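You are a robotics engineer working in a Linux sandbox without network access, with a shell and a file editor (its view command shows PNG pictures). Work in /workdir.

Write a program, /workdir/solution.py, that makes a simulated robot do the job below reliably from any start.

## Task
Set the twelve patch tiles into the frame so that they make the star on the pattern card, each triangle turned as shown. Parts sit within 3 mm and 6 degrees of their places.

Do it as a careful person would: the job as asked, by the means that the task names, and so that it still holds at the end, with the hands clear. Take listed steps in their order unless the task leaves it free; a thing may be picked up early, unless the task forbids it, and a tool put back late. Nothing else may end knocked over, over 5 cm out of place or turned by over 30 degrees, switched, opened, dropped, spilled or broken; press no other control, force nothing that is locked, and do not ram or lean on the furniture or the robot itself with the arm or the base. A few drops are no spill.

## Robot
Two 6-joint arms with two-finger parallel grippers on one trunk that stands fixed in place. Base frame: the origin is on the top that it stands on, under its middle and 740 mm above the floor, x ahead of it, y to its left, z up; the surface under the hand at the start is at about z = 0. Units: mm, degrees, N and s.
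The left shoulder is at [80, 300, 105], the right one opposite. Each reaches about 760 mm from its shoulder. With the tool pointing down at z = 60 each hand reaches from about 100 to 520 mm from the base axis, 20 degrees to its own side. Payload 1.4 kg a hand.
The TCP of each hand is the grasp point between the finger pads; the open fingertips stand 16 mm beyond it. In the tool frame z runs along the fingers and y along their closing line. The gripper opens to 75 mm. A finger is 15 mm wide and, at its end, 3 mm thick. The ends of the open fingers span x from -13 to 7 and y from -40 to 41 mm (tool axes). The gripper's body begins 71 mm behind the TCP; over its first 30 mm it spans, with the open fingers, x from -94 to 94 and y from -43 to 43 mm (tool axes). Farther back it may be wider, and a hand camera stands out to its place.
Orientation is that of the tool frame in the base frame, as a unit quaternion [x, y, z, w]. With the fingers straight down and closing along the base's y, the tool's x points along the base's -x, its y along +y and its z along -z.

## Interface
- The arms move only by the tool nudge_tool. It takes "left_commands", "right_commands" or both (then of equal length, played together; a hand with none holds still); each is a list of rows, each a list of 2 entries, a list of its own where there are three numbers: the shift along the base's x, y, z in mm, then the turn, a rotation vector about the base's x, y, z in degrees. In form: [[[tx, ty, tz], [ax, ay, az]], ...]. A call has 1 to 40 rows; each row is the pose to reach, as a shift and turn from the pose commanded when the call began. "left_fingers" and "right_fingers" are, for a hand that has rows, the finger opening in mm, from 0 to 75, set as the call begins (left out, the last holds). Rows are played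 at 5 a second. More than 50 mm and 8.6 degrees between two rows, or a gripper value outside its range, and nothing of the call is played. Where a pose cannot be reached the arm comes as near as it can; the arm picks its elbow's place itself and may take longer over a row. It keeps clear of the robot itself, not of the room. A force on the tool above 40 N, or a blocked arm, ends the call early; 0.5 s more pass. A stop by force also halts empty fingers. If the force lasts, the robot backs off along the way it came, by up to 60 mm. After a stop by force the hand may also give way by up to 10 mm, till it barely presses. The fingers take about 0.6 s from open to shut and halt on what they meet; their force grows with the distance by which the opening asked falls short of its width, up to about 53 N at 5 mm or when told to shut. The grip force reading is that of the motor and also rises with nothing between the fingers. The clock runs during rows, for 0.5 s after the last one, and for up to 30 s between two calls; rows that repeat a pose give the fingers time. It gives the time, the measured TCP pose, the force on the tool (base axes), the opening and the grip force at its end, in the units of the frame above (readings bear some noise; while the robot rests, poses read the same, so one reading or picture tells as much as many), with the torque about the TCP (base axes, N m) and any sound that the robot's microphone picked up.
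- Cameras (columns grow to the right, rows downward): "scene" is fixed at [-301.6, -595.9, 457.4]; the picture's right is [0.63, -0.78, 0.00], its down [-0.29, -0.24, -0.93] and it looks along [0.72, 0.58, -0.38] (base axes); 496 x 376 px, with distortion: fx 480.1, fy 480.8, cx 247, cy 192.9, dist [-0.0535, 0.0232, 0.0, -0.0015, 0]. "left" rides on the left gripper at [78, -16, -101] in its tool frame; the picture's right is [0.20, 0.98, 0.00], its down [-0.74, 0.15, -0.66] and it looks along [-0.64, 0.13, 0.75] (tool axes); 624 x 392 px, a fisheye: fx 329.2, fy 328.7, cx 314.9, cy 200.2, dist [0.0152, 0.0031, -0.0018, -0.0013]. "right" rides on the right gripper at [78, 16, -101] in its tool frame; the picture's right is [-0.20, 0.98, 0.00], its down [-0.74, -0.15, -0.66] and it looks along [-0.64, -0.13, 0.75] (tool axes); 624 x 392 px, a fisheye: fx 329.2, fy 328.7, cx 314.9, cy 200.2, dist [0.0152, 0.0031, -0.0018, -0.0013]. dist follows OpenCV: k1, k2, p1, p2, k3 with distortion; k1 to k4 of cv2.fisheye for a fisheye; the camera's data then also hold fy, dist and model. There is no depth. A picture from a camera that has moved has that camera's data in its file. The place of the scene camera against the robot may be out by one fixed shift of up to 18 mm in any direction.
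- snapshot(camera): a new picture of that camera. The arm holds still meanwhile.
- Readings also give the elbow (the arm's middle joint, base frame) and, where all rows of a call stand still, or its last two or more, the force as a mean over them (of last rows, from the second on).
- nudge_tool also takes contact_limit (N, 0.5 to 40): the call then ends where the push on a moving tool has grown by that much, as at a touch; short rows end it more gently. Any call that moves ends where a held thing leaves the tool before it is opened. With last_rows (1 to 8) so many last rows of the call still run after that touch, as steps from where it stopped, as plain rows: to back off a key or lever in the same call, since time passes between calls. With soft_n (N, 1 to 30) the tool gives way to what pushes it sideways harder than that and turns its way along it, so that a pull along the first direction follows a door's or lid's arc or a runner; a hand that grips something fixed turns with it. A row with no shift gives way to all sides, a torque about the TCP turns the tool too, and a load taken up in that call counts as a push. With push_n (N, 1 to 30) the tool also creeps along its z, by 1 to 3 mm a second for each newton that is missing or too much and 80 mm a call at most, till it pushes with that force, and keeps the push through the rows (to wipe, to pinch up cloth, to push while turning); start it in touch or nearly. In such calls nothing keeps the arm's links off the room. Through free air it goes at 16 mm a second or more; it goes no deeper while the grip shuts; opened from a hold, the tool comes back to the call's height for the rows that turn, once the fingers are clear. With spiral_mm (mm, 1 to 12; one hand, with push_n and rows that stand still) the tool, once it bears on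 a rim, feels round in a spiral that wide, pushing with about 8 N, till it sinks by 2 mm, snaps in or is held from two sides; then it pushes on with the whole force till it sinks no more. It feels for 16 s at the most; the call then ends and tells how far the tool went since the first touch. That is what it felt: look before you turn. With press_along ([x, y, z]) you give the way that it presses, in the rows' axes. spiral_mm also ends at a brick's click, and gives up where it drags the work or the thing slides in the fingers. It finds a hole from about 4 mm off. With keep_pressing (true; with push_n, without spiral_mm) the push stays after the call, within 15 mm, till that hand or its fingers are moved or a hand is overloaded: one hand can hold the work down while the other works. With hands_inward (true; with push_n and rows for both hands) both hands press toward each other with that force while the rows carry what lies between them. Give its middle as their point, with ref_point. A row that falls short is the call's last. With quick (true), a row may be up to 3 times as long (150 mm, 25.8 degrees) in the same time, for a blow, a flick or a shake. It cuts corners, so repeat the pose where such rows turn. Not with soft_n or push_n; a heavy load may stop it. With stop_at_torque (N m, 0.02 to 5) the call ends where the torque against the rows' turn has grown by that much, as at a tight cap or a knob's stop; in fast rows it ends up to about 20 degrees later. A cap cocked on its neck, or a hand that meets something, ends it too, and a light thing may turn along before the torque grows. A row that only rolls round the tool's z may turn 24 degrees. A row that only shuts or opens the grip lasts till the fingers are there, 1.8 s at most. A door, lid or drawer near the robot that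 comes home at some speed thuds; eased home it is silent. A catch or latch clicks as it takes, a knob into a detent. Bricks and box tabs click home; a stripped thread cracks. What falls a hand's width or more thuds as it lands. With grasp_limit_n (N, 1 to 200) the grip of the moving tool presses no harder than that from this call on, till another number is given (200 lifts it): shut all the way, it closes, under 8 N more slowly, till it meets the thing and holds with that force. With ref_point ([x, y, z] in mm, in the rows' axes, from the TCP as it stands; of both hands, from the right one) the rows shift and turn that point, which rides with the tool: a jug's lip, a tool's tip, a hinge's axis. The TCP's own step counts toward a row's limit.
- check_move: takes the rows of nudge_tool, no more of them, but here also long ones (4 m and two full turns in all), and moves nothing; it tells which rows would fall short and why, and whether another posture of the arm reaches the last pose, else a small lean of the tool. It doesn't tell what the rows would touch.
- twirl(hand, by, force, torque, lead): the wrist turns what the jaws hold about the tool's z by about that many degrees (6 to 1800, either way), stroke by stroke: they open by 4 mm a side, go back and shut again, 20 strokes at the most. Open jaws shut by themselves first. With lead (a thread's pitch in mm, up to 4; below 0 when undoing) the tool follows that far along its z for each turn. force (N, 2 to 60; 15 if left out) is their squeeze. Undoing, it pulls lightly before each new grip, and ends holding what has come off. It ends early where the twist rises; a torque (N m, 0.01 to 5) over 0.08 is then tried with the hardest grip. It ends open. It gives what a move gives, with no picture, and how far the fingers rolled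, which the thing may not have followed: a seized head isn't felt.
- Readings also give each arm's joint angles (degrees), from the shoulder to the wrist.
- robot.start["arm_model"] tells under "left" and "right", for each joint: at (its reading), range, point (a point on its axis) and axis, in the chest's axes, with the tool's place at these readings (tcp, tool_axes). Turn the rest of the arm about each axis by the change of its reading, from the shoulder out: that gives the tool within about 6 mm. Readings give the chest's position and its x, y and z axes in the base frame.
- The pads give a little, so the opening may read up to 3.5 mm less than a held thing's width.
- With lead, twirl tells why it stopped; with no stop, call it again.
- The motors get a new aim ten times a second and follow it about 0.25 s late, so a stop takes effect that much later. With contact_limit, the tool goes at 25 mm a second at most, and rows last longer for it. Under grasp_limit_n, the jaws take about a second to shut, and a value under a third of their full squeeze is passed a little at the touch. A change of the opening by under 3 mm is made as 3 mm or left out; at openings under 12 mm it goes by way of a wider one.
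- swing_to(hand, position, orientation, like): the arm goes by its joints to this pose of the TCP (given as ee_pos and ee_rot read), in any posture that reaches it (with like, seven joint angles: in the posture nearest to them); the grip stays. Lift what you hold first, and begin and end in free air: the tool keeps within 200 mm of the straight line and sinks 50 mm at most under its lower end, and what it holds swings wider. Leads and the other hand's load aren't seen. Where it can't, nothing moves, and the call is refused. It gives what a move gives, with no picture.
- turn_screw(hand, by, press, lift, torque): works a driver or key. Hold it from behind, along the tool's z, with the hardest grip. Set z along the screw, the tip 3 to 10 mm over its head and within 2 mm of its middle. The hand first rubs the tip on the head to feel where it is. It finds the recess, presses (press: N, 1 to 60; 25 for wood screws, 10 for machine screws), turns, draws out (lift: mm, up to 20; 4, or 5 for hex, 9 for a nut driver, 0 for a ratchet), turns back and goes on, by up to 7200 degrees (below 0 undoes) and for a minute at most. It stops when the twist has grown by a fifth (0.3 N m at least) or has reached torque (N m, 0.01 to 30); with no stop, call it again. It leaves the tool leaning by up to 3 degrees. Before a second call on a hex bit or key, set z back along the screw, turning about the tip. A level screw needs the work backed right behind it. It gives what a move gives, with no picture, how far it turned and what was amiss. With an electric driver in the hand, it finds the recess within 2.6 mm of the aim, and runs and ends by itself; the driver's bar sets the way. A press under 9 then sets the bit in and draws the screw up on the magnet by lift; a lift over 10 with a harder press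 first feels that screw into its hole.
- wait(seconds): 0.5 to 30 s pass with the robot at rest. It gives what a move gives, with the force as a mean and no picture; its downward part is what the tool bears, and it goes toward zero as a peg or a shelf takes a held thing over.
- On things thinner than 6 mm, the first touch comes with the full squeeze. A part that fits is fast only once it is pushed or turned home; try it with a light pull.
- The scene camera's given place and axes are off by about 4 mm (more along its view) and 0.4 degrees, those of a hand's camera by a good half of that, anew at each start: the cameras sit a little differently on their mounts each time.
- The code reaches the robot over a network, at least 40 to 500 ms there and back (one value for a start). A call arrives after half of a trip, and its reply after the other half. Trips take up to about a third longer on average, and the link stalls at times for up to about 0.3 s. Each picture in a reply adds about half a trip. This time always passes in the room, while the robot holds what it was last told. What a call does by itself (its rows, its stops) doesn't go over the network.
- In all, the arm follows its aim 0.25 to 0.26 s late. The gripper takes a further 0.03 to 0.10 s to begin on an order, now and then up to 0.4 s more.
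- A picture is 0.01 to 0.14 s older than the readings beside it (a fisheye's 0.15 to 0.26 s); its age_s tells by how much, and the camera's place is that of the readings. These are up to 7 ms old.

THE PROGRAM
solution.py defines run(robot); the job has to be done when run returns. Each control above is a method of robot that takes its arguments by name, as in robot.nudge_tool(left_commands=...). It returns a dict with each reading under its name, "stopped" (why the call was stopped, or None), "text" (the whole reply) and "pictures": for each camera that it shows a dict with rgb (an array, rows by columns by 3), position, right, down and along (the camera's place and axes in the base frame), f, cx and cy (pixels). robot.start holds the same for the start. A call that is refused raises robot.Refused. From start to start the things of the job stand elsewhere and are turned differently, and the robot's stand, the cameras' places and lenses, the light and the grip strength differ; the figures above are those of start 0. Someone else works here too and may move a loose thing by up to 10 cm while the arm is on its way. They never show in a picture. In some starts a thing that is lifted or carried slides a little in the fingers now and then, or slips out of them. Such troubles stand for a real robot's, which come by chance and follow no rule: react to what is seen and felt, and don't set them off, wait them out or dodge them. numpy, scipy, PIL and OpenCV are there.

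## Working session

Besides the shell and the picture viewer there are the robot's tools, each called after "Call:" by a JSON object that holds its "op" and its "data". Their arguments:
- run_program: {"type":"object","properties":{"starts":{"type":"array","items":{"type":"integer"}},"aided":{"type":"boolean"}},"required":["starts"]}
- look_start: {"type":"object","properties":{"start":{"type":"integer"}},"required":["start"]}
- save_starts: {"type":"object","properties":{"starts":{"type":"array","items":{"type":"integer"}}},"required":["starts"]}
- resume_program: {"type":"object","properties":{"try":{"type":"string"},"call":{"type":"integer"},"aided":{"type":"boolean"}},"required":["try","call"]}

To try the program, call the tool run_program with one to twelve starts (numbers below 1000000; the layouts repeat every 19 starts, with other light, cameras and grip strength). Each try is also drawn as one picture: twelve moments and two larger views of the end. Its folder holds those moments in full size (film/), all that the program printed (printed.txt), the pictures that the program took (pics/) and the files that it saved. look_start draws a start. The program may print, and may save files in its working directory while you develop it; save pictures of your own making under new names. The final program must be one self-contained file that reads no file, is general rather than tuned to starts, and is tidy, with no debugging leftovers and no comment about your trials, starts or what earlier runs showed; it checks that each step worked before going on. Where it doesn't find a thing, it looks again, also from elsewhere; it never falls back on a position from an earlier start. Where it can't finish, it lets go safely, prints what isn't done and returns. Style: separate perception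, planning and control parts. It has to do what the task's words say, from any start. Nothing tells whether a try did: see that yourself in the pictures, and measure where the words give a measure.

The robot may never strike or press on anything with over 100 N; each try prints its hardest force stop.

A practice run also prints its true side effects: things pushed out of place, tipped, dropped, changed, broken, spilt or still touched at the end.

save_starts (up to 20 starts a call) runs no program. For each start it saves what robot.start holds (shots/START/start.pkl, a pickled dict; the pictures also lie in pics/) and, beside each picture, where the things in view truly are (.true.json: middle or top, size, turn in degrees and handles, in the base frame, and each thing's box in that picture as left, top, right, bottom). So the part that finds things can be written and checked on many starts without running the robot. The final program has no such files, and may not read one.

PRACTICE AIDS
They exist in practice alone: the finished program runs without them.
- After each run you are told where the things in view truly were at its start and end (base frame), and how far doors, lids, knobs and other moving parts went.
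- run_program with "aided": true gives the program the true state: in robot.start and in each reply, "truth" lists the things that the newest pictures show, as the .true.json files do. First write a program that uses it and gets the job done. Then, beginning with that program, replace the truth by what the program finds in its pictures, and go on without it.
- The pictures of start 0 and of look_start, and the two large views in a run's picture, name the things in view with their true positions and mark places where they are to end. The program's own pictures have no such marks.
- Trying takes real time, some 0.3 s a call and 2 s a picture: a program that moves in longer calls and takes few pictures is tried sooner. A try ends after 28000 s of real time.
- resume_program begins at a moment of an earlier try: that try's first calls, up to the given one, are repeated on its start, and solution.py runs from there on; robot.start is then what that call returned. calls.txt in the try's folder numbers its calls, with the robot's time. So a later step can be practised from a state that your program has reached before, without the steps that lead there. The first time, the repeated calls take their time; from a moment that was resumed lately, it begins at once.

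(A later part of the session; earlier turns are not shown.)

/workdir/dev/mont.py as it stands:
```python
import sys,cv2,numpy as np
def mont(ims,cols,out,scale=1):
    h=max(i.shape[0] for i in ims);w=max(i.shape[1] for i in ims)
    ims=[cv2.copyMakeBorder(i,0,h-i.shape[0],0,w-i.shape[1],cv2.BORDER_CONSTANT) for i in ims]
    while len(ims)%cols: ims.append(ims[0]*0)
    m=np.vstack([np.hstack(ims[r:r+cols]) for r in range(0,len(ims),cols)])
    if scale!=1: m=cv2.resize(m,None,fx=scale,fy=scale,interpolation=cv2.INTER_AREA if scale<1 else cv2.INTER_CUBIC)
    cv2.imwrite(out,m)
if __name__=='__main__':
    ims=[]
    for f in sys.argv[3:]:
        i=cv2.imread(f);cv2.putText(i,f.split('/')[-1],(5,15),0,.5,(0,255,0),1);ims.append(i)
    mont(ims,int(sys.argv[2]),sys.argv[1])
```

```bash
cd /workdir && cat src/f_*.py src/g_*.py src/j_*.py src/k_*.py
```

```text
# =============================================================================
# Perception: the pattern card
# =============================================================================

CARD_LEAN = 25.0        # it leans back by about this much


@dataclass
class Card:
    """The pose is that of the printed block: x up the card, y to its left, z out of its face."""
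    pose: Pose
    pattern: dict       # for each cell, the tile's colour and its quarter turns

    @property
    def complete(self):
        return len(self.pattern) == len(CELLS)

    def clearance(self, points):
        """How far points are before the card; it is taken as a wall with sloping flanks."""
        local = self.pose.local(points)
        return local[..., 2] + np.maximum(0, np.maximum(local[..., 1] - 300, -170 - local[..., 1]))


def patch_pose(cell, turns):
    return Pose.level(cell_centre(cell), 90 * turns)


def lay_grid(spots):
    """For each cell the index of the spot that lies in it, for the grid that takes in most spots."""
    grid = np.array([np.r_[cell_centre(cell)[:2], 1] for cell in CELLS])
    best = {}
    for spot, anchor in itertools.product(spots, grid):
        places = grid[:, :2] + spot - anchor[:2]
        for _ in range(3):
            apart = norm(places[:, None] - spots)
            hit = apart.min(1) < 18
            if hit.sum() < 6:
                break
            places = grid @ np.linalg.lstsq(grid[hit], spots[apart.argmin(1)[hit]], rcond=None)[0]
        if hit.sum() > max(len(best), 5):
            best = {cell: index for cell, index, ok in zip(CELLS, apart.argmin(1), hit) if ok}
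    return best


def patch_edges(colour):
    dark = BLUER if colour == "blue" else REDDER
    legs = [Edges.line(out * TILE / 2, np.cross(Z, out), 16, 8, out, -dark) for out in (X, Y)]
    return Edges.join(legs + [Edges.line(0 * Z, unit(X - Y), 24, 12, unit(X + Y), dark)])


def read_block(view, plane):
    """The card near a plane, all in the camera's axes, with as many cells as can be read; or None."""
    area = Map(view, plane, 400, 2.5)
    patches = [(colour, plane.inverse() @ pose) for colour in COLOURS for pose in find_triangles(area, colour)]
    found = lay_grid(np.array([pose.p[:2] for _, pose in patches]))
    if not found:
        return None
    middle = np.mean([patches[i][1].p - cell_centre(cell) for cell, i in found.items()], 0)
    edges = Edges.join([patch_edges(patches[i][0]).placed(patch_pose(cell, round(patches[i][1].yaw / 90)))
                        for cell, i in found.items()])
    rough = plane @ Pose(middle)
    fit = fit_edges(view, lambda *_: edges, rough, rough, spread(rough.R, (40, 40, 60), (10, 6, 8)),
                    (14, 9, 6, 4, 2.5, 2))
    pattern = {}
    for cell in CELLS:
        kinds = [(colour, turns) for colour in COLOURS for turns in range(4)
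                 if looks_like_tile(view, fit.pose @ patch_pose(cell, turns), colour) > 0.7]
        if len(kinds) == 1:
            pattern[cell] = kinds[0]
    return Card(fit.pose, pattern) if fit.share > 0.7 else None


def read_card(view, camera, expected):
    """The best reading of a card that stands near the expected point, in the base's axes, or None."""
    best = None
    for further in (0, 60, -60, 140):
        plane = Pose(expected + further * X, turn((CARD_LEAN - 90) * Y))
        card = read_block(view, camera.inverse() @ plane)
        if card and (best is None or len(card.pattern) > len(best.pattern)):
            best = Card(camera @ card.pose, card.pattern)
            if best.complete:
                break
    return best


# =============================================================================
# Perception: what is known of the table
# =============================================================================

@dataclass
class Sight:
    """What one picture shows, in the base's axes; None for what it doesn't."""
    frame: Pose
    held: Pose
    tiles: list


class World:
    """The frame, the card and the tiles that lie about, kept up to date from the hands' pictures."""

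    def __init__(self, calibration):
        self.calibration = calibration
        self.frame_known = False
        self.card = None
        self.tiles = []

    @property
    def frame(self):
        return self.calibration.frame

    def is_home(self, tile):
        return tile.seat is not None and self.card.pattern[tile.seat[0]] == (tile.colour, tile.seat[1])

    def open_cells(self):
        done = [tile.seat[0] for tile in self.tiles if self.is_home(tile)]
        return [cell for cell in CELLS if cell not in done]

    def tiles_missing(self):
        wanted = [colour for colour, _ in self.card.pattern.values()]
        known = [tile.colour for tile in self.tiles]
        return sum(max(0, wanted.count(colour) - known.count(colour)) for colour in COLOURS)

    def tiles_over(self, cell):
        """The tiles that lie in or over a pocket."""
        pocket = self.frame @ seated(cell)
        ticks = np.linspace(-TILE / 2, TILE / 2, 5)
        top = [(x, y, 0) for x in ticks for y in ticks]
        return [tile for tile in self.tiles
                if np.abs(pocket.local(tile.pose.place(top))[:, :2]).max(1).min() < TILE / 2 + 3]

    def update(self, view, side, reading, held=None):
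        """Takes in a picture; `held` is the tile in the fingers, in the tool's axes."""
        mount, camera = self.calibration.mount(side), self.calibration.camera(side, reading)
        in_hand, blocking = None, []
        if held:
            on_frame = over_frame(self.frame, self.calibration.true_tool(side, reading).p)
            in_hand = find_held_tile(view, mount, held, on_frame)
            blocking = [in_hand or mount.inverse() @ held.pose]
        frame = self._see_frame(view, side, reading, blocking)
        camera = self.calibration.camera(side, reading)
        frame, in_hand = frame and camera @ frame, in_hand and camera @ in_hand
        tiles = self._see_tiles(view, camera, frame, [camera @ pose for pose in blocking]) if self.card else []
        return Sight(frame, in_hand, tiles)

    def _see_frame(self, view, side, reading, blocking):
        """The frame in the camera's axes, or None."""
        calibration, camera = self.calibration, self.calibration.camera(side, reading)
        if self.frame_known:
            expected, covariance = calibration.expect_frame(side, reading)
            fit = fit_frame(view, expected, covariance + spread(expected.R, (4, 4, 1), (0.3, 0.3, 1.5)),
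                            [cell for cell in CELLS if not self.tiles_over(cell)],
                            blocking + [camera.inverse() @ tile.pose for tile in self.tiles])
            if fit.share > 0.7 and fit.matched > 100:
                if calibration.surprise(side, reading, fit) > 6:
                    if fit.matched < 180:
                        return None
                    calibration.loosen_frame(10, 3)
                self._learn_frame(side, reading, fit)
                return fit.pose
            if fit.in_sight < 200:
                return None
        for rough in find_frames(view, camera):
            fit = fit_frame(view, rough, spread(rough.R, (30, 30, 15), (5, 5, 8)), [], blocking)
            if fit.share > 0.7 and fit.matched > 140:
                self._learn_frame(side, reading, fit, anew=True)
                return fit.pose
        return None

    def _learn_frame(self, side, reading, fit, anew=False):
        """Tiles that lie on the frame go along with it."""
        before = self.frame
        if anew:
            found = self.calibration.camera(side, reading) @ fit.pose
            self.calibration.set_frame(Pose.level([*found.p[:2], BOARD_Z], before.yaw + wrap(found.yaw - before.yaw, 90)))
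            self.frame_known = True
        self.calibration.learn(side, reading, fit)
        for tile in self.tiles:
            if over_frame(before, tile.pose.p):
                tile.pose = self.frame @ before.inverse() @ tile.pose

    def _see_tiles(self, view, camera, frame, blocking):
        seen = [tile for tile in find_tiles(view, camera, self.frame) if self._credible(tile, camera, blocking)]
        for tile in seen:
            on_frame = over_frame(self.frame, tile.pose.p)
            if on_frame:
                tile.seat = self._seat(tile, frame or self.frame, exact=frame is not None)
            same = [old for old in self.tiles if norm(old.pose.p[:2] - tile.pose.p[:2]) < 30
                    and (old.colour == tile.colour or abs(old.pose.p[2] - tile.pose.p[2]) < 12)]
            if all(self._outdates(tile, old) for old in same):
                self.tiles = [old for old in self.tiles if old not in same] + [tile]
        self.tiles = [tile for tile in self.tiles if tile in seen or not plainly_gone(
            view, tile, camera, blocking + [other.pose for other in self.tiles if other is not tile])]
        return seen

    def _credible(self, tile, camera, blocking):
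        spots = tile.pose.place([(0, 0, 0), (12, 12, 0), (-12, -12, 0)])
        return (tile.distance < 380 and tile.pose.tilt < 45 and 8 < tile.pose.p[2] < 70
                and self.card.clearance(tile.pose.p) > 20
                and not any(norm(np.cross(unit(tile.pose.p - camera.p), held.p - camera.p)) < 20 for held in blocking)
                and not behind_tiles(spots, camera.p, blocking).any())

    @staticmethod
    def _outdates(new, old):
        """A sighting counts if it is about as near as the last one or shows that the tile has moved."""
        change = new.pose.minus(old.pose)
        moved = norm(change[:2]) > 0.05 * new.distance or abs(change[5]) > 12 or new.colour != old.colour
        return moved or new.distance < max(1.25 * old.distance, 200)

    @staticmethod
    def _seat(tile, frame, exact):
        """The pocket in which a tile sits flat and its quarter turns, or None."""
        local = frame.inverse() @ tile.pose
        cell = min(CELLS, key=lambda cell: norm(local.p[:2] - cell_centre(cell)[:2]))
        turns = round(local.yaw / 90) % 4
        miss = local.minus(seated(cell, turns))
        slack = max(1.0, tile.distance / 220) ** 2 * (1.0 if exact else 1.5)
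        flat = norm(miss[:2]) < 3 * slack and miss[2] < 3 * slack and local.tilt < 3.5 * slack and abs(miss[5]) < 4
        return (cell, turns) if flat else None


# =============================================================================
# Planning
# =============================================================================

CARRY_Z = 52.0                      # nothing of the hand or its load goes lower on the way
GRASP_DEPTH = 10.5                  # of the fingertips below a tile's top
PITCHES = (0, 10, 18, 25, -15)      # leans of the tool with which a tile may be held
OPENINGS = (66, 60, 54)
FINGER_ENDS = np.array([(x, y, FINGER_TIP) for x in (-13, 7) for y in (-36, 36)])
HAND_CORNERS = np.array([*FINGER_ENDS, *itertools.product((-94, 94), (-43, 43), (-71, -101)),
                         *itertools.product((100,), (-40, 40), (-85, -125)),
                         *itertools.product((-55, 55), (-55, 55), (-190,))])
TILE_CORNERS = np.array([*itertools.product((-TILE / 2, TILE / 2), (-TILE / 2, TILE / 2), (0, -TILE_HEIGHT))])


def grasp_pose(quarter, pitch):
    """The tool in the axes of a tile that it holds."""
    tool = pointing_down(0 * Z, 90 * quarter, pitch)
    tips = -Z * (GRASP_DEPTH - 10 * abs(np.sin(np.radians(pitch))))
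    return tool.shifted(tips - tool.place([-2, 0, FINGER_TIP]))


GRASPS = [[grasp_pose(quarter, pitch) for pitch in PITCHES] for quarter in range(4)]


def lifted(tile):
    """A tile's pose when it has been raised to the carrying height."""
    return tile.shifted(tile.R[:, 2] * max(28.0, CARRY_Z + TILE_HEIGHT - tile.p[2]))


def box_distance(points, pose, size):
    """From points to a box whose top has this pose; negative inside."""
    half = np.array(size) / 2
    out = np.abs(pose.local(points) + half * Z) - half
    return norm(np.maximum(out, 0)) + np.minimum(out.max(-1), 0)


@dataclass
class Move:
    """One hand takes a tile with a grasp and sets it into a pocket."""
    side: str
    tile: Tile
    grasp: Pose
    cell: tuple
    turns: int


class Planner:
    """Chooses which tile goes where with which hand and grasp, and the ways there."""
    NO_WAY = 1e3
    DETOUR = 30.0       # the cost of setting a tile down to take it anew

    def __init__(self, world):
        self.world, self.calibration = world, world.calibration
        self.sides = list(self.calibration.kinematics)
        self.shunned = []

    def shun(self, tool, cost):
        """A tool pose has given trouble."""
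        self.shunned.append((tool, cost))

    def margins(self, side, tools):
        return self.calibration.kinematics[side].margin(self.calibration.joints_for(side, tools))

    def finger_room(self, tool, tile, opening):
        """How far the open fingers stay from what lies around a tile."""
        points = tool.place([(x, sign * y, z) for x in (-14, -3, 8) for sign in (-1, 1)
                             for y in (TILE / 2 + 1, opening / 2 + 4.5) for z in (FINGER_TIP, 4, -10)])
        frame = self.world.frame
        others = [other.pose for other in self.world.tiles if other is not tile]
        others += [frame @ seated(cell) for cell in CORNERS]
        room = [box_distance(points, pose, (TILE, TILE, TILE_HEIGHT)).min() for pose in others
                if norm(pose.p - tool.p) < 110]
        if not over_frame(frame, tool.p):
            room.append(box_distance(points, frame.shifted(RIM * Z), (FRAME, FRAME, RIM)).min())
        return min(room, default=20.0)

    def opening_for(self, tool, tile):
        return next((width for width in OPENINGS if self.finger_room(tool, tile, width) > 3), OPENINGS[-1])

    def costs(self, pose, tile=None):
        """The cost of holding a tile at this pose, by hand, quarter and pitch."""
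        tools = [at @ grasp for at in (pose, lifted(pose)) for row in GRASPS for grasp in row]
        shape = (2, 4, len(PITCHES))
        corners = np.array([tool.place(HAND_CORNERS) for tool in tools])
        card_room = self.world.card.clearance(corners).min(1).reshape(shape).min(0)
        common = (np.array(PITCHES) / 14) ** 2 + np.where(card_room < 12, self.NO_WAY, 0.0)
        for index, tool in zip(np.ndindex(shape[1:]), tools):
            if tile:
                room = self.finger_room(tool, tile, OPENINGS[-1])
                common[index] += self.NO_WAY if room < -1.5 else 1.5 * max(0.0, 4 - room) ** 2
            common[index] += sum(cost for bad, cost in self.shunned
                                 if norm(tool.p - bad.p) < 15 and norm(tool.minus(bad)[3:]) < 5)
        costs = []
        for side in self.sides:
            axis = self.calibration.kinematics[side].points[0]
            margin = self.margins(side, tools).reshape(shape).min(0)
            cameras = np.array([tool.place(self.calibration.mounts[side].p) for tool in tools])
            base_room = norm((cameras - axis)[:, :2]).reshape(shape).min(0)
            across = -pose.p[1] * np.sign(axis[1])
            cost = common + 8 / np.maximum(margin, 1) + np.maximum(0, 105 - base_room) / 4 + max(0.0, across / 60)
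            costs.append(np.where((margin < 3) | (base_room < 84) | (across > 200), self.NO_WAY, cost))
        return np.array(costs)

    def next_move(self, busy_side):
        """The next step of the cheapest way to fill the open cells with the known tiles, or None."""
        world = self.world
        over = {cell: world.tiles_over(cell) for cell in CELLS}
        pockets = {cell: self.costs(world.frame @ seated(cell)) for cell in CELLS}
        pockets = {(cell, turns): np.roll(pockets[cell], -turns, 1) for cell in CELLS for turns in range(4)}
        steps = []
        for colour in COLOURS:
            tiles = [tile for tile in world.tiles if tile.colour == colour]
            goals = [(cell, turns) for cell, (wanted, turns) in world.card.pattern.items() if wanted == colour]
            if not tiles:
                continue
            routes = [[self._route(tile, pick, goal, pockets, over) for goal in goals]
                      for tile, pick in ((tile, self.costs(tile.pose, tile)) for tile in tiles)]
            pairs = zip(*linear_sum_assignment([[cost for cost, _ in row] for row in routes]))
            steps += [routes[i][j] for i, j in pairs]
        ready = [(cost, move) for cost, move in steps if move and all(t is move.tile for t in over[move.cell])]
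        return max(ready, key=lambda step: self._urgency(*step, busy_side))[1] if ready else None

    def _route(self, tile, pick, goal, pockets, over):
        """The cost of bringing a tile to a goal, if need be by way of another seat, and the first step."""
        if tile.seat == goal:
            return -self.DETOUR, None
        stops = [stop for stop in pockets if stop[0] == goal[0] or all(t is tile for t in over[stop[0]])]
        cost, stop = (pick + pockets[goal]).min(), goal
        if cost > self.DETOUR:
            cost, stop = min((cost, goal), *(((pick + pockets[stop]).min() + (pockets[stop] + pockets[goal]).min()
                                              + self.DETOUR, stop) for stop in stops))
        if cost >= self.NO_WAY:
            return self.NO_WAY, None
        side, quarter, pitch = np.unravel_index((pick + pockets[stop]).argmin(), pick.shape)
        return cost, Move(self.sides[side], tile, GRASPS[quarter][pitch], *stop)

    def _urgency(self, cost, move, busy_side):
        """Tiles astray on the frame come first, then the busy hand's, the far pockets before the near."""
        astray = over_frame(self.world.frame, move.tile.pose.p, 20) * (1000 + 10 * move.tile.pose.p[2])
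        detour = self.world.card.pattern[move.cell] != (move.tile.colour, move.turns)
        return astray + 200 * detour + 100 * (move.side == busy_side) + 10 * move.cell[0] - cost

    def way(self, side, start, goal, load):
        """Tool poses from start to goal that keep above the tiles and before the card; None if out of reach."""
        corners = HAND_CORNERS if load is None else np.vstack([HAND_CORNERS, load.place(TILE_CORNERS)])
        floor = max([CARRY_Z - 1] + [tile.pose.place(TILE_CORNERS)[:, 2].max() + 8 for tile in self.world.tiles])

        def cleared(tool):
            tool = tool.shifted(Z * max(0.0, floor - tool.place(corners)[:, 2].min()))
            room = self.world.card.clearance(tool.place(corners)).min() if self.world.card else np.inf
            return tool.shifted(-X * max(0.0, 12 - room))

        first, last = self.calibration.joints[side], self.calibration.joints_for(side, [goal])[0]
        if self.calibration.kinematics[side].margin(last) < 0.5:
            return None
        count = int(np.abs(last - first).max() / 4) + 1
        joints = first + np.linspace(0, 1, count + 1)[1:-1, None] * (last - first)
        return [cleared(tool) for tool in [start] + self.calibration.poses_at(side, joints)] + [goal]

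    def outlook(self, side, position, yaw, pitch=0):
        """A tool pose for a look: as asked, or leaning outward or lower as the arm needs it."""
        tools = [pointing_down(np.array(position) - sink * Z, yaw, pitch + lean)
                 for sink, lean in ((0, 0), (0, 8), (20, 0), (20, 8), (0, 16), (20, 16), (20, 24))]
        for tool, margin in zip(tools, self.margins(side, tools)):
            if margin > 2 and (not self.world.card or self.world.card.clearance(tool.place(HAND_CORNERS)).min() > 20):
                return tool
        return None


HOVER = RIM - FLOOR + 5.0           # a tile waits so far above its seat, clear of the rim


def way_in(seat, tool):
    """Poses of a tile from above its pocket down into it.

    It dips one corner into the pocket, slides till that corner's two walls guide it, and levels as it sinks.
    """
    toward = seat.R @ np.sign(seat.local(tool.place(100 * X)) * [1, 1, 0] + 1e-6 * (X + Y))
    axis = unit(np.cross(Z, toward))
    rim = RIM - FLOOR
    steps = ((-1.8, HOVER, 3.5), (-1.8, rim - 1.5, 3.5), (0, rim - 1.5, 3.5), (1.8, rim - 2, 3.5),
             (1.8, 1, 1.5), (0.5, -1.5, 0), (0, -1.5, 0))
    return [seat.moved(np.r_[toward * shift + height * Z, axis * dip]) for shift, height, dip in steps]
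```

```bash
cd /workdir && cat src/m_*.py src/z_*.py
```

```text
# =============================================================================
# Control: one hand
# =============================================================================

def read_tool(reply, side):
    return Pose(reply[side + "_ee_pos"], Rotation.from_quat(reply[side + "_ee_rot"]).as_matrix())


def read_mount(start, side):
    """A hand's camera in the axes of its tool."""
    picture = start["pictures"][side]
    axes = np.array([picture["right"], picture["down"], picture["along"]]).T
    return read_tool(start, side).inverse() @ Pose(picture["position"], turn(turn_vector(axes)))


def between(first, last, step, angle=7.0):
    """Poses from `first` (left out) to `last`, no further apart than a step and an angle."""
    twist = last.minus(first)
    count = max(1, int(np.ceil(max(norm(twist[:3]) / step, norm(twist[3:]) / angle))))
    return [first.moved(twist * (i + 1) / count) for i in range(count)]


class Hand:
    """Moves one hand. Poses are true ones unless they are called readings or commands."""
    MOST_ROWS = 40
    GRIP_FORCE = 25

    def __init__(self, robot, side, calibration):
        self.robot, self.side, self.calibration = robot, side, calibration
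        self.arm = calibration.kinematics[side]
        self.sign = np.sign(self.arm.points[0, 1])
        self.held = None        # the tile in the fingers, in the tool's axes
        self._note(robot.start)
        self.command = self.reading

    def _note(self, reply):
        self.reading = read_tool(reply, self.side)
        self.opening = reply[self.side + "_gripper_width"]
        self.calibration.follow(self.side, np.array(reply[self.side + "_joint angles"])[self.arm.used])

    @property
    def pose(self):
        return self.calibration.true_tool(self.side, self.reading)

    @property
    def camera(self):
        return self.calibration.camera(self.side, self.reading)

    @property
    def grips_tile(self):
        return TILE - 5 < self.opening < TILE + 2.5

    def look(self):
        picture = self.robot.snapshot(camera=self.side)["pictures"][self.side]
        return View(picture, self.calibration.mount(self.side), self.opening)

    def _rows(self, commands):
        return {self.side + "_commands": [pose.minus(self.command).reshape(2, 3).tolist() for pose in commands]}

    def _commands(self, poses, step):
        """Commands that lead through the poses along straight lines; None if one can't be reached."""
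        joints = self.calibration.joints_for(self.side, poses)
        if np.isnan(joints).any():
            return None
        commands = [self.command]
        for q in joints:
            commands += between(commands[-1], self.arm.pose(q), step)
        return commands[1:]

    def _play(self, commands, fingers=None, **options):
        """False if the hand was stopped or fell short."""
        if fingers is not None:
            options[self.side + "_fingers"] = float(fingers)
        for first in range(0, len(commands), self.MOST_ROWS):
            part = commands[first:first + self.MOST_ROWS]
            reply = self.robot.nudge_tool(**self._rows(part), **options)
            self._note(reply)
            if reply["stopped"] or "out of reach" in reply["text"]:
                self.command = self.reading
                return False
            self.command = part[-1]
        return True

    def can_follow(self, poses):
        """Whether the robot finds these poses in reach and clear of its own body."""
        commands = self._commands(poses, 400)
        return commands is not None and "fall short" not in self.robot.check_move(**self._rows(commands[-40:]))["text"]

    def move(self, poses, step=35.0, fingers=None, touching=False):
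        """Moves through the poses. In free air the next move is reckoned from where this one ends."""
        commands = self._commands(poses, step)
        arrived = commands is not None and self._play(commands + commands[-1:], fingers)
        if not touching:
            self.command = self.reading
        return arrived

    def shut(self):
        self._play([self.command], 0, grasp_limit_n=self.GRIP_FORCE)

    def open(self, width):
        self._play([self.command] * 2, width)
        self.held = None

    def feel_for_pocket(self):
        """Presses down lightly and circles till the held tile sinks."""
        self._play([self.command] * 2, push_n=8, spiral_mm=4, press_along=[0, 0, -1])
        self.command = self.reading


# =============================================================================
# The job
# =============================================================================

class Job:
    """Looks, plans and carries tile after tile until the frame shows the card's pattern."""
    MOST_MOVES = 45
    RELEASE = 53        # opening that frees a tile between its neighbours

    def __init__(self, robot):
        sides = ("left", "right")
        calibration = Calibration({side: Kinematics(robot.start, side) for side in sides},
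                                  {side: read_mount(robot.start, side) for side in sides})
        self.hands = {side: Hand(robot, side, calibration) for side in sides}
        self.world = World(calibration)
        self.planner = Planner(self.world)
        self.busy = None    # the hand that is away from its rest

    # ---- moving about ----

    def travel(self, hand, goal, fingers=None):
        """Brings a hand to a pose through free air; the other hand makes way first."""
        if self.busy not in (None, hand):
            self.rest(self.busy)
        self.busy = hand
        for _ in range(3):
            way = goal and self.planner.way(hand.side, hand.pose, goal, hand.held and hand.held.pose)
            if way is None:
                return False
            hand.move(way, fingers=fingers)
            if hand.held and not hand.grips_tile:
                return False
            miss = hand.pose.minus(goal)
            if norm(miss[:3]) < 6 and norm(miss[3:]) < 4:
                return True
        return False

    def rest(self, hand):
        self.travel(hand, self.planner.outlook(hand.side, [280, hand.sign * 350, 115], hand.sign * 10))
        self.busy = None

    def look(self, hand):
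        sight = self.world.update(hand.look(), hand.side, hand.reading, hand.held)
        if sight.held:
            hand.held.pose = hand.pose.inverse() @ sight.held
        return sight

    def look_from(self, hand, position, yaw, pitch=0):
        """Looks from a place, with shut fingers as they hide less; None if the hand can't get there."""
        if self.travel(hand, self.planner.outlook(hand.side, position, yaw, pitch), fingers=0):
            return self.look(hand)
        return None

    # ---- finding things ----

    def find_frame(self, hand):
        """Looks till the frame has been seen from two places, which also tells where the hand truly is."""
        seen = 0
        for x, y, yaw in ((250, 150, -30), (320, 140, -80), (220, 100, -10), (300, 220, -50), (200, 170, -70)):
            sight = self.look_from(hand, [x, hand.sign * y, 125], hand.sign * yaw)
            seen += bool(sight and sight.frame)
            if seen == 2:
                break
        return seen > 0

    def read_card(self, hand):
        """Looks at the card past the fingers; a partial reading tells where to aim next."""
        block = self.world.frame.p * [1, 1, 0] + [260, -50, 135]
        for x, y, aside in ((260, 180, 30), (260, 180, 30), (230, 120, -33), (300, 220, 22), (240, 100, 40)):
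            position = np.array([x, hand.sign * y, 150])
            way = block - position + 120 * X
            yaw = np.degrees(np.arctan2(way[1], way[0])) + hand.sign * aside
            if self.travel(hand, self.planner.outlook(hand.side, position, yaw, 40), fingers=0):
                card = read_card(hand.look(), hand.camera, block)
                if card and card.complete:
                    self.world.card = card
                    return
                block = card.pose.p if card else block

    def survey(self, hand, thorough=False):
        """Looks over the hand's side of the table till no tile is missing."""
        places = [(290, -25, 0), (290, 15, 0), (200, 15, -10), (200, -35, -10)]
        if thorough:
            places += [(340, -50, 0), (360, -10, 10), (340, 30, 0), (240, -65, 0), (230, 50, 0), (160, -10, -20)]
        for radius, bearing, pitch in places:
            if self.world.tiles_missing():
                yaw = hand.sign * bearing
                position = hand.arm.points[0] * [1, 1, 0] + turn(yaw * Z) @ [radius, 0, 115]
                self.look_from(hand, position, yaw, pitch)

    def hands_in_turn(self):
        return sorted(self.hands.values(), key=lambda hand: hand is not self.busy)

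    def inspect(self):
        """Looks afresh at every tile in the frame; true if all of them sit as the card shows."""
        for tile in self.world.tiles:
            tile.distance = np.inf
        for x, y, yaw in ((-50, 45, -10), (40, 45, -10), (-40, 10, -50), (50, 70, -60)):
            for hand in self.hands_in_turn():
                unsure = [tile for tile in self.world.tiles if tile.seat and tile.distance > 250]
                if any(hand.sign * self.world.frame.local(tile.pose.p)[1] > 0 for tile in unsure):
                    self.look_from(hand, self.world.frame.place([x, hand.sign * y, 85]), hand.sign * yaw)
        return not self.world.open_cells()

    # ---- carrying a tile ----

    def sight_tile(self, hand, tile, within):
        """Looks, and gives the tile as it lies now if that is about where it was."""
        near = [seen for seen in self.look(hand).tiles if seen.colour == tile.colour
                and norm(seen.pose.p - tile.pose.p) < within and abs(seen.pose.minus(tile.pose)[5]) < 15]
        return near[0] if near else None

    def pick(self, hand, move):
        """Takes the move's tile and lifts it; gives the pose at which it lay, or None."""
        tool, above = move.tile.pose @ move.grasp, lifted(move.tile.pose) @ move.grasp
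        if not (self.travel(hand, above, self.planner.opening_for(tool, move.tile)) and hand.can_follow([tool])):
            self.planner.shun(tool, Planner.NO_WAY / 2)
            return None
        tile = self.sight_tile(hand, move.tile, 25)
        if tile is None:
            self.planner.shun(tool, 10)
        if tile is None or (self.world.is_home(tile) and not self.world.is_home(move.tile)):
            return None
        tool, above = tile.pose @ move.grasp, lifted(tile.pose) @ move.grasp
        opening = self.planner.opening_for(tool, tile)
        if abs(opening - hand.opening) > 3:
            hand.open(opening)
        near = tile.pose.shifted(18 * tile.pose.R[:, 2]) @ move.grasp
        if hand.move([near, near, tool], step=10) and self.close_on(hand, tile, move.grasp):
            self.world.tiles = [other for other in self.world.tiles if norm(other.pose.p - tile.pose.p) > 15]
            hand.move([above], step=12)
            return tile.pose
        self.planner.shun(tool, 10)
        hand.open(opening)
        hand.move([above], step=12)
        self.look(hand)
        return None

    def close_on(self, hand, tile, grasp):
        """Shuts the fingers, once they are seen to stand on either side of the tile."""
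        tile = self.sight_tile(hand, tile, 12) or tile
        miss = hand.pose.minus(tile.pose @ grasp)
        if norm(miss[:3]) > 8:
            return False
        if abs(miss[2]) > 1.5 or norm(miss[:2]) > 4:
            hand.move([tile.pose @ grasp])
        hand.shut()
        if hand.grips_tile:
            hand.held = Tile(tile.colour, grasp.inverse())
        return hand.grips_tile

    def line_up(self, hand, cell, turns):
        """Brings the held tile just over its pocket; gives the pose it will have in there, or None."""
        seat = self.world.frame @ seated(cell, turns)
        for attempt in range(7):
            if attempt == 0 or norm(hand.pose.place(hand.held.pose.p)[:2] - seat.p[:2]) > 12:
                arrived = self.travel(hand, lifted(seat) @ hand.held.pose.inverse())
            else:
                arrived = hand.move([seat.shifted(HOVER * Z) @ hand.held.pose.inverse()], step=10)
            if not (arrived and hand.grips_tile):
                return None
            sight = self.look(hand)
            if not (sight.frame and sight.held) or self.world.tiles_over(cell):
                return None
            seat = sight.frame @ seated(cell, turns)
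            miss = sight.held.minus(seat)
            if abs(miss[2] - HOVER) < 3 and norm(miss[:2]) < 1.5 + 0.3 * attempt and norm(miss[3:]) < 1.5:
                return seat
        return None

    def insert(self, hand, cell, turns):
        """Sets the held tile into a pocket; true once it is seen to be down in it."""
        for _ in range(3):
            seat = self.line_up(hand, cell, turns)
            if seat is None:
                return False
            self.lower(hand, seat)
            self.world.calibration.loosen_frame(0.5, 0.15)
            if not hand.grips_tile:
                return False
            sight = self.look(hand)
            if sight.frame and sight.held and sight.held.minus(sight.frame @ seated(cell, turns))[2] < 3:
                return True
        return False

    def lower(self, hand, seat):
        hand.move([pose @ hand.held.pose.inverse() for pose in way_in(seat, hand.pose)], step=2, touching=True)

    def put_back(self, hand, place):
        """Lays the held tile down where it was taken."""
        if self.travel(hand, lifted(place) @ hand.held.pose.inverse()):
            hand.move([place @ hand.held.pose.inverse()], step=10, touching=True)

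    def let_go(self, hand):
        """Opens the fingers, rises and looks what has become of the tile."""
        hand.open(self.RELEASE)
        hand.move([hand.pose.shifted(Z * max(0.0, CARRY_Z + 22 - hand.pose.p[2]))], step=12)
        self.look(hand)

    def carry(self, move):
        hand = self.hands[move.side]
        place = self.pick(hand, move)
        if place is None:
            return
        if not (hand.grips_tile and self.insert(hand, move.cell, move.turns)) and hand.grips_tile:
            self.planner.shun(self.world.frame @ seated(move.cell, move.turns) @ move.grasp, 10)
            self.put_back(hand, place)
        self.let_go(hand)

    # ---- the whole ----

    def prepare(self):
        for hand in self.hands.values():
            self.find_frame(hand)
            if self.world.frame_known and not self.world.card:
                self.read_card(hand)
            if self.world.card:
                self.survey(hand)

    def work(self):
        """Does the job; gives None, or what isn't done."""
        for _ in range(2):
            if not self.world.card:
                self.prepare()
        if not self.world.card:
            return "no tile is set: " + ("the card can't be read" if self.world.frame_known else "no frame was found")
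        missing, stuck = 0, 0
        for _ in range(self.MOST_MOVES):
            if self.world.tiles_missing() > missing:
                for hand in self.hands_in_turn():
                    self.survey(hand, thorough=True)
            missing = self.world.tiles_missing()
            if not self.world.open_cells() and self.inspect():
                return None
            move = self.planner.next_move(self.busy and self.busy.side)
            if move:
                self.carry(move)
            elif stuck < 2:
                stuck, missing = stuck + 1, 0
                self.planner.shunned.clear()
                for hand in self.hands_in_turn():
                    self.find_frame(hand)
            else:
                break
        cells = ", ".join(f"row {4 - i} column {4 - j}" for i, j in self.world.open_cells())
        return f"no right tile sits in {cells}" if cells else None

    def finish(self):
        """Leaves the hands empty and clear of the work."""
        for hand in self.hands_in_turn():
            if hand.held:
                hand.move([hand.pose.shifted(-Z * max(0.0, hand.pose.p[2] - 45))], step=8, touching=True)
                self.let_go(hand)
        if self.busy:
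            self.rest(self.busy)


def run(robot):
    job = Job(robot)
    try:
        undone = job.work()
    except robot.Refused as refusal:
        undone = f"the robot refused a call: {refusal}"
    job.finish()
    print(f"Not done: {undone}." if undone else "All twelve tiles sit in the frame as the card shows.")
```

```bash
cd /workdir && cat dev/replay.py dev/load.py dev/rec.py dev/build.sh; ls dev runs
```

```text
"""replay.py RUN START [first last] : re-runs the try's own program on its recorded replies, with a trace"""
import sys,glob,pickle,cv2,numpy as np,os,types,time
np.set_printoptions(suppress=True,linewidth=220,precision=1)
class End(Exception):pass
def folder(run,start):return glob.glob('/workdir/runs/%03d_start%s'%(run,start))[0]
def load_log(d):
    L=pickle.load(open(d+'/log.pkl','rb'));P=sorted((f for f in glob.glob(d+'/pics/*.png') if not os.path.basename(f).startswith('000_')),key=lambda f:int(os.path.basename(f).split('_')[0]))
    it=iter(P);files={i:next(it) for i,(n,k,o) in enumerate(L) if n=='snapshot'}
    return L,files
class Fake:
    class Refused(Exception):pass
    def __init__(s,d):s.L,s.files=load_log(d);s.i=0;s.start=s.L[0][2];s.stop=None
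    def __getattr__(s,n):
        def g(**k):
            s.i+=1
            if s.i>=len(s.L) or (s.stop and s.i>s.stop):raise End
            m,kk,o=s.L[s.i]
            if m!=n:print('DIVERGED at',s.i,m,n);raise End
            if 'refused' in o:raise s.Refused(o['refused'])
            if n=='snapshot':
                c=k['camera'];o={**o,'pictures':{c:{**o['pictures'][c],'rgb':cv2.imread(s.files[s.i])[...,::-1]}}}
            elif 'clock' in o and 'left_ee_pos' in o:s.last=o
            return o
        return g
def program(d,current=False):
    src=''.join(open(f).read() for f in sorted(glob.glob('/workdir/src/[a-z]_*.py'))) if current else open(d+'/solution.py').read().split('# ---- development recorder')[0]
    M=types.ModuleType('sol');sys.modules['sol']=M;exec(compile(src,'sol','exec'),M.__dict__);return M
def wrap_method(C,name,after,before=None):
    f=getattr(C,name)
    def g(*a,**k):
        b=before(*a,**k) if before else None
        r=f(*a,**k);after(r,b,*a,**k);return r
    setattr(C,name,g)
def trace(M,R,out):
    P=lambda *a:print('%4d'%R.i,*a,file=out)
    S={}
    def w(C,n,after,before=None):
        if hasattr(C,n):wrap_method(C,n,after,before)
    w(M,'fit_frame',lambda r,b,*a:S.setdefault('ff',[]).append('%d/%d'%(r.matched,r.in_sight)))
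    w(M.Calibration,'surprise',lambda r,b,*a:S.setdefault('ff',[]).append('s%.1f'%r))
    def looked(r,b,job,hand):
        W=job.world;x=''
        if hand.held:
            x='held None'
            if r.held:
                x='held'+str(hand.held.pose.p)
                if r.frame:
                    l=r.frame.inverse()@r.held;c=min(M.CELLS,key=lambda c:M.norm(l.p[:2]-M.cell_centre(c)[:2]));x+=' rel'+str(l.minus(M.seated(c,round(l.yaw/90))))
        P('    look',hand.side[0],os.path.basename(R.files[R.i])[:-4],hand.pose.p,'frame',bool(r.frame),*S.pop('ff',[]),'seen',len(r.tiles),'known',len(W.tiles),'open',len(W.open_cells()) if W.card else '',x,'F',np.array(R.last[hand.side+'_contact_force']))
    w(M.Job,'look',looked)
    w(M.Job,'carry',lambda *a:None,lambda job,m:P('MOVE',m.side,m.tile.colour,m.tile.pose.p,'yaw %.0f tilt %.1f'%(m.tile.pose.yaw,m.tile.pose.tilt),m.tile.seat,'->',m.cell,m.turns,'pitch %.0f'%np.degrees(np.arcsin(np.hypot(*m.grasp.R[:2,2])))))
    for n in('pick','line_up','insert','close_on','inspect','sight_tile','find_frame'):
        w(M.Job,n,lambda r,b,*a,n=n:(n not in('sight_tile','close_on','line_up') or not r) and P('  '+n,bool(r)))
    for n in('put_back','survey','read_card'):w(M.Job,n,lambda *a,**k:None,lambda *a,n=n,**k:P('  '+n))
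    w(M.Job,'travel',lambda r,b,job,hand,goal,*a,**k:r or P('  travel failed',goal and goal.p))
    w(M.Hand,'can_follow',lambda r,*a:r or P('  cannot follow'))
    w(M.Hand,'shut',lambda r,b,h:P('    shut',h.opening))
if __name__=='__main__':
    d=folder(int(sys.argv[1]),sys.argv[2]);R=Fake(d);M=program(d);out=open('/tmp/trace_%s_%s.txt'%(sys.argv[1],sys.argv[2]),'w');trace(M,R,out)
    if len(sys.argv)>3:R.stop=int(sys.argv[3])
    try:M.run(R)
    except End:pass
import glob,pickle,numpy as np,cv2
from mont import mont
for _f in sorted(glob.glob('/workdir/src/[a-y]_*.py')): exec(compile(open(_f).read(),_f,'exec'))
np.set_printoptions(suppress=True,linewidth=200,precision=2)
def campose(pic): return Pose(pic['position'],Rotation.from_matrix(np.array([pic['right'],pic['down'],pic['along']]).T).as_matrix())
def toolpose(r,h): return Pose(r[h+'_ee_pos'],Rotation.from_quat(r[h+'_ee_rot']).as_matrix())
def dots(im,uv,col,sc=1,r=10):
    for a in np.reshape(uv,(-1,2)):
        if np.abs(a).max()<5000:cv2.circle(im,np.round(((a+.5)*sc-.5)*16).astype(int),r,col,-1,cv2.LINE_AA,4)
def sq(w,z=0,n=8):
    c=np.array([[-1,-1],[1,-1],[1,1],[-1,1.]])*w/2;t=np.linspace(0,1,n,endpoint=False)[:,None]
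    P=np.vstack([c[i]*(1-t)+c[(i+1)%4]*t for i in range(4)]);return np.c_[P,np.full(len(P),z)]
def poly(im,uv,col,sc=1):
    cv2.polylines(im,[np.round(((uv+.5)*sc-.5)*16).astype(np.int32)],True,col,1,cv2.LINE_AA,4)
def snaps(run,start='*'):
    """(index, side, last reply, picture, truth) for each snapshot of a recorded run"""
    L=pickle.load(open(glob.glob('/workdir/runs/%03d_start%s/log.pkl'%(run,start))[0],'rb'));st=last=L[0][2];out=[]
    for i,(n,k,o) in enumerate(L[1:],1):
        if n=='snapshot':out.append((i,k['camera'],last,o['pictures'][k['camera']],o.get('truth')))
        elif 'left_ee_pos' in o:last=o
    return st,out
def bgr(v,sc=1):
    im=np.ascontiguousarray(np.clip(v.rgb[...,::-1],0,255).astype(np.uint8))
    return cv2.resize(im,None,fx=sc,fy=sc,interpolation=cv2.INTER_CUBIC) if sc!=1 else im


# ---- development recorder ----
import pickle as _pickle, traceback as _tb
np.set_printoptions(suppress=True,linewidth=200,precision=2)
def _slim(o):
    if not o.get('pictures'):return o
    return {**o,'pictures':{c:{k:v for k,v in p.items() if k!='rgb'} for c,p in o['pictures'].items()}}
class _Rec:
    def __init__(s,robot):
        s._r=robot;s.start=robot.start;s.Refused=robot.Refused;s.log=[('start',{},_slim(robot.start))];s.last=robot.start
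    def __getattr__(s,n):
        f=getattr(s._r,n)
        def g(**k):
            try:o=f(**k)
            except s.Refused as e:
                s.log.append((n,k,{'refused':str(e)}));print('REFUSED',n,e);raise
            s.log.append((n,k,_slim(o)));s.last=o
            if o.get('stopped') or (n=='nudge_tool' and 'out of reach' in o['text']):print('  [call %d]'%(len(s.log)-1),str(o.get('stopped'))[:90],[l[-100:] for l in o['text'].split('\n') if 'reach' in l])
            return o
        return g
_run=run
def run(robot):
    global REC
    REC=r=_Rec(robot)
    try:_run(r)
    except Exception:print(_tb.format_exc())
    finally:_pickle.dump(r.log,open('log.pkl','wb'))
#!/bin/bash
# usage: build.sh [extra files]; "final" builds without recorder
cd /workdir
if [ "$1" = final ]; then cat src/[a-z]_*.py > solution.py
elif [ -z "$1" ]; then cat src/[a-z]_*.py dev/rec.py > solution.py
else cat src/[a-y]_*.py "$@" dev/rec.py > solution.py; fi
python3 -m py_compile solution.py && wc -l solution.py
dev:
arm0.py
build.sh
cam.py
e3.py
e4.py
fit0.py
kin.py
load.py
mont.py
poses0.pkl
rec.py
replay.py
t1.py
t10.py
t11.py
t2.py
t3.py
t4.py
t5.py
t6.py
t7.py
t8.py
t9.py

runs:
002_start1
003_start0
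004_start0
005_start0
006_start0
006_start1
006_start2
006_start3
006_start4
006_start5
007_start0
007_start3
```

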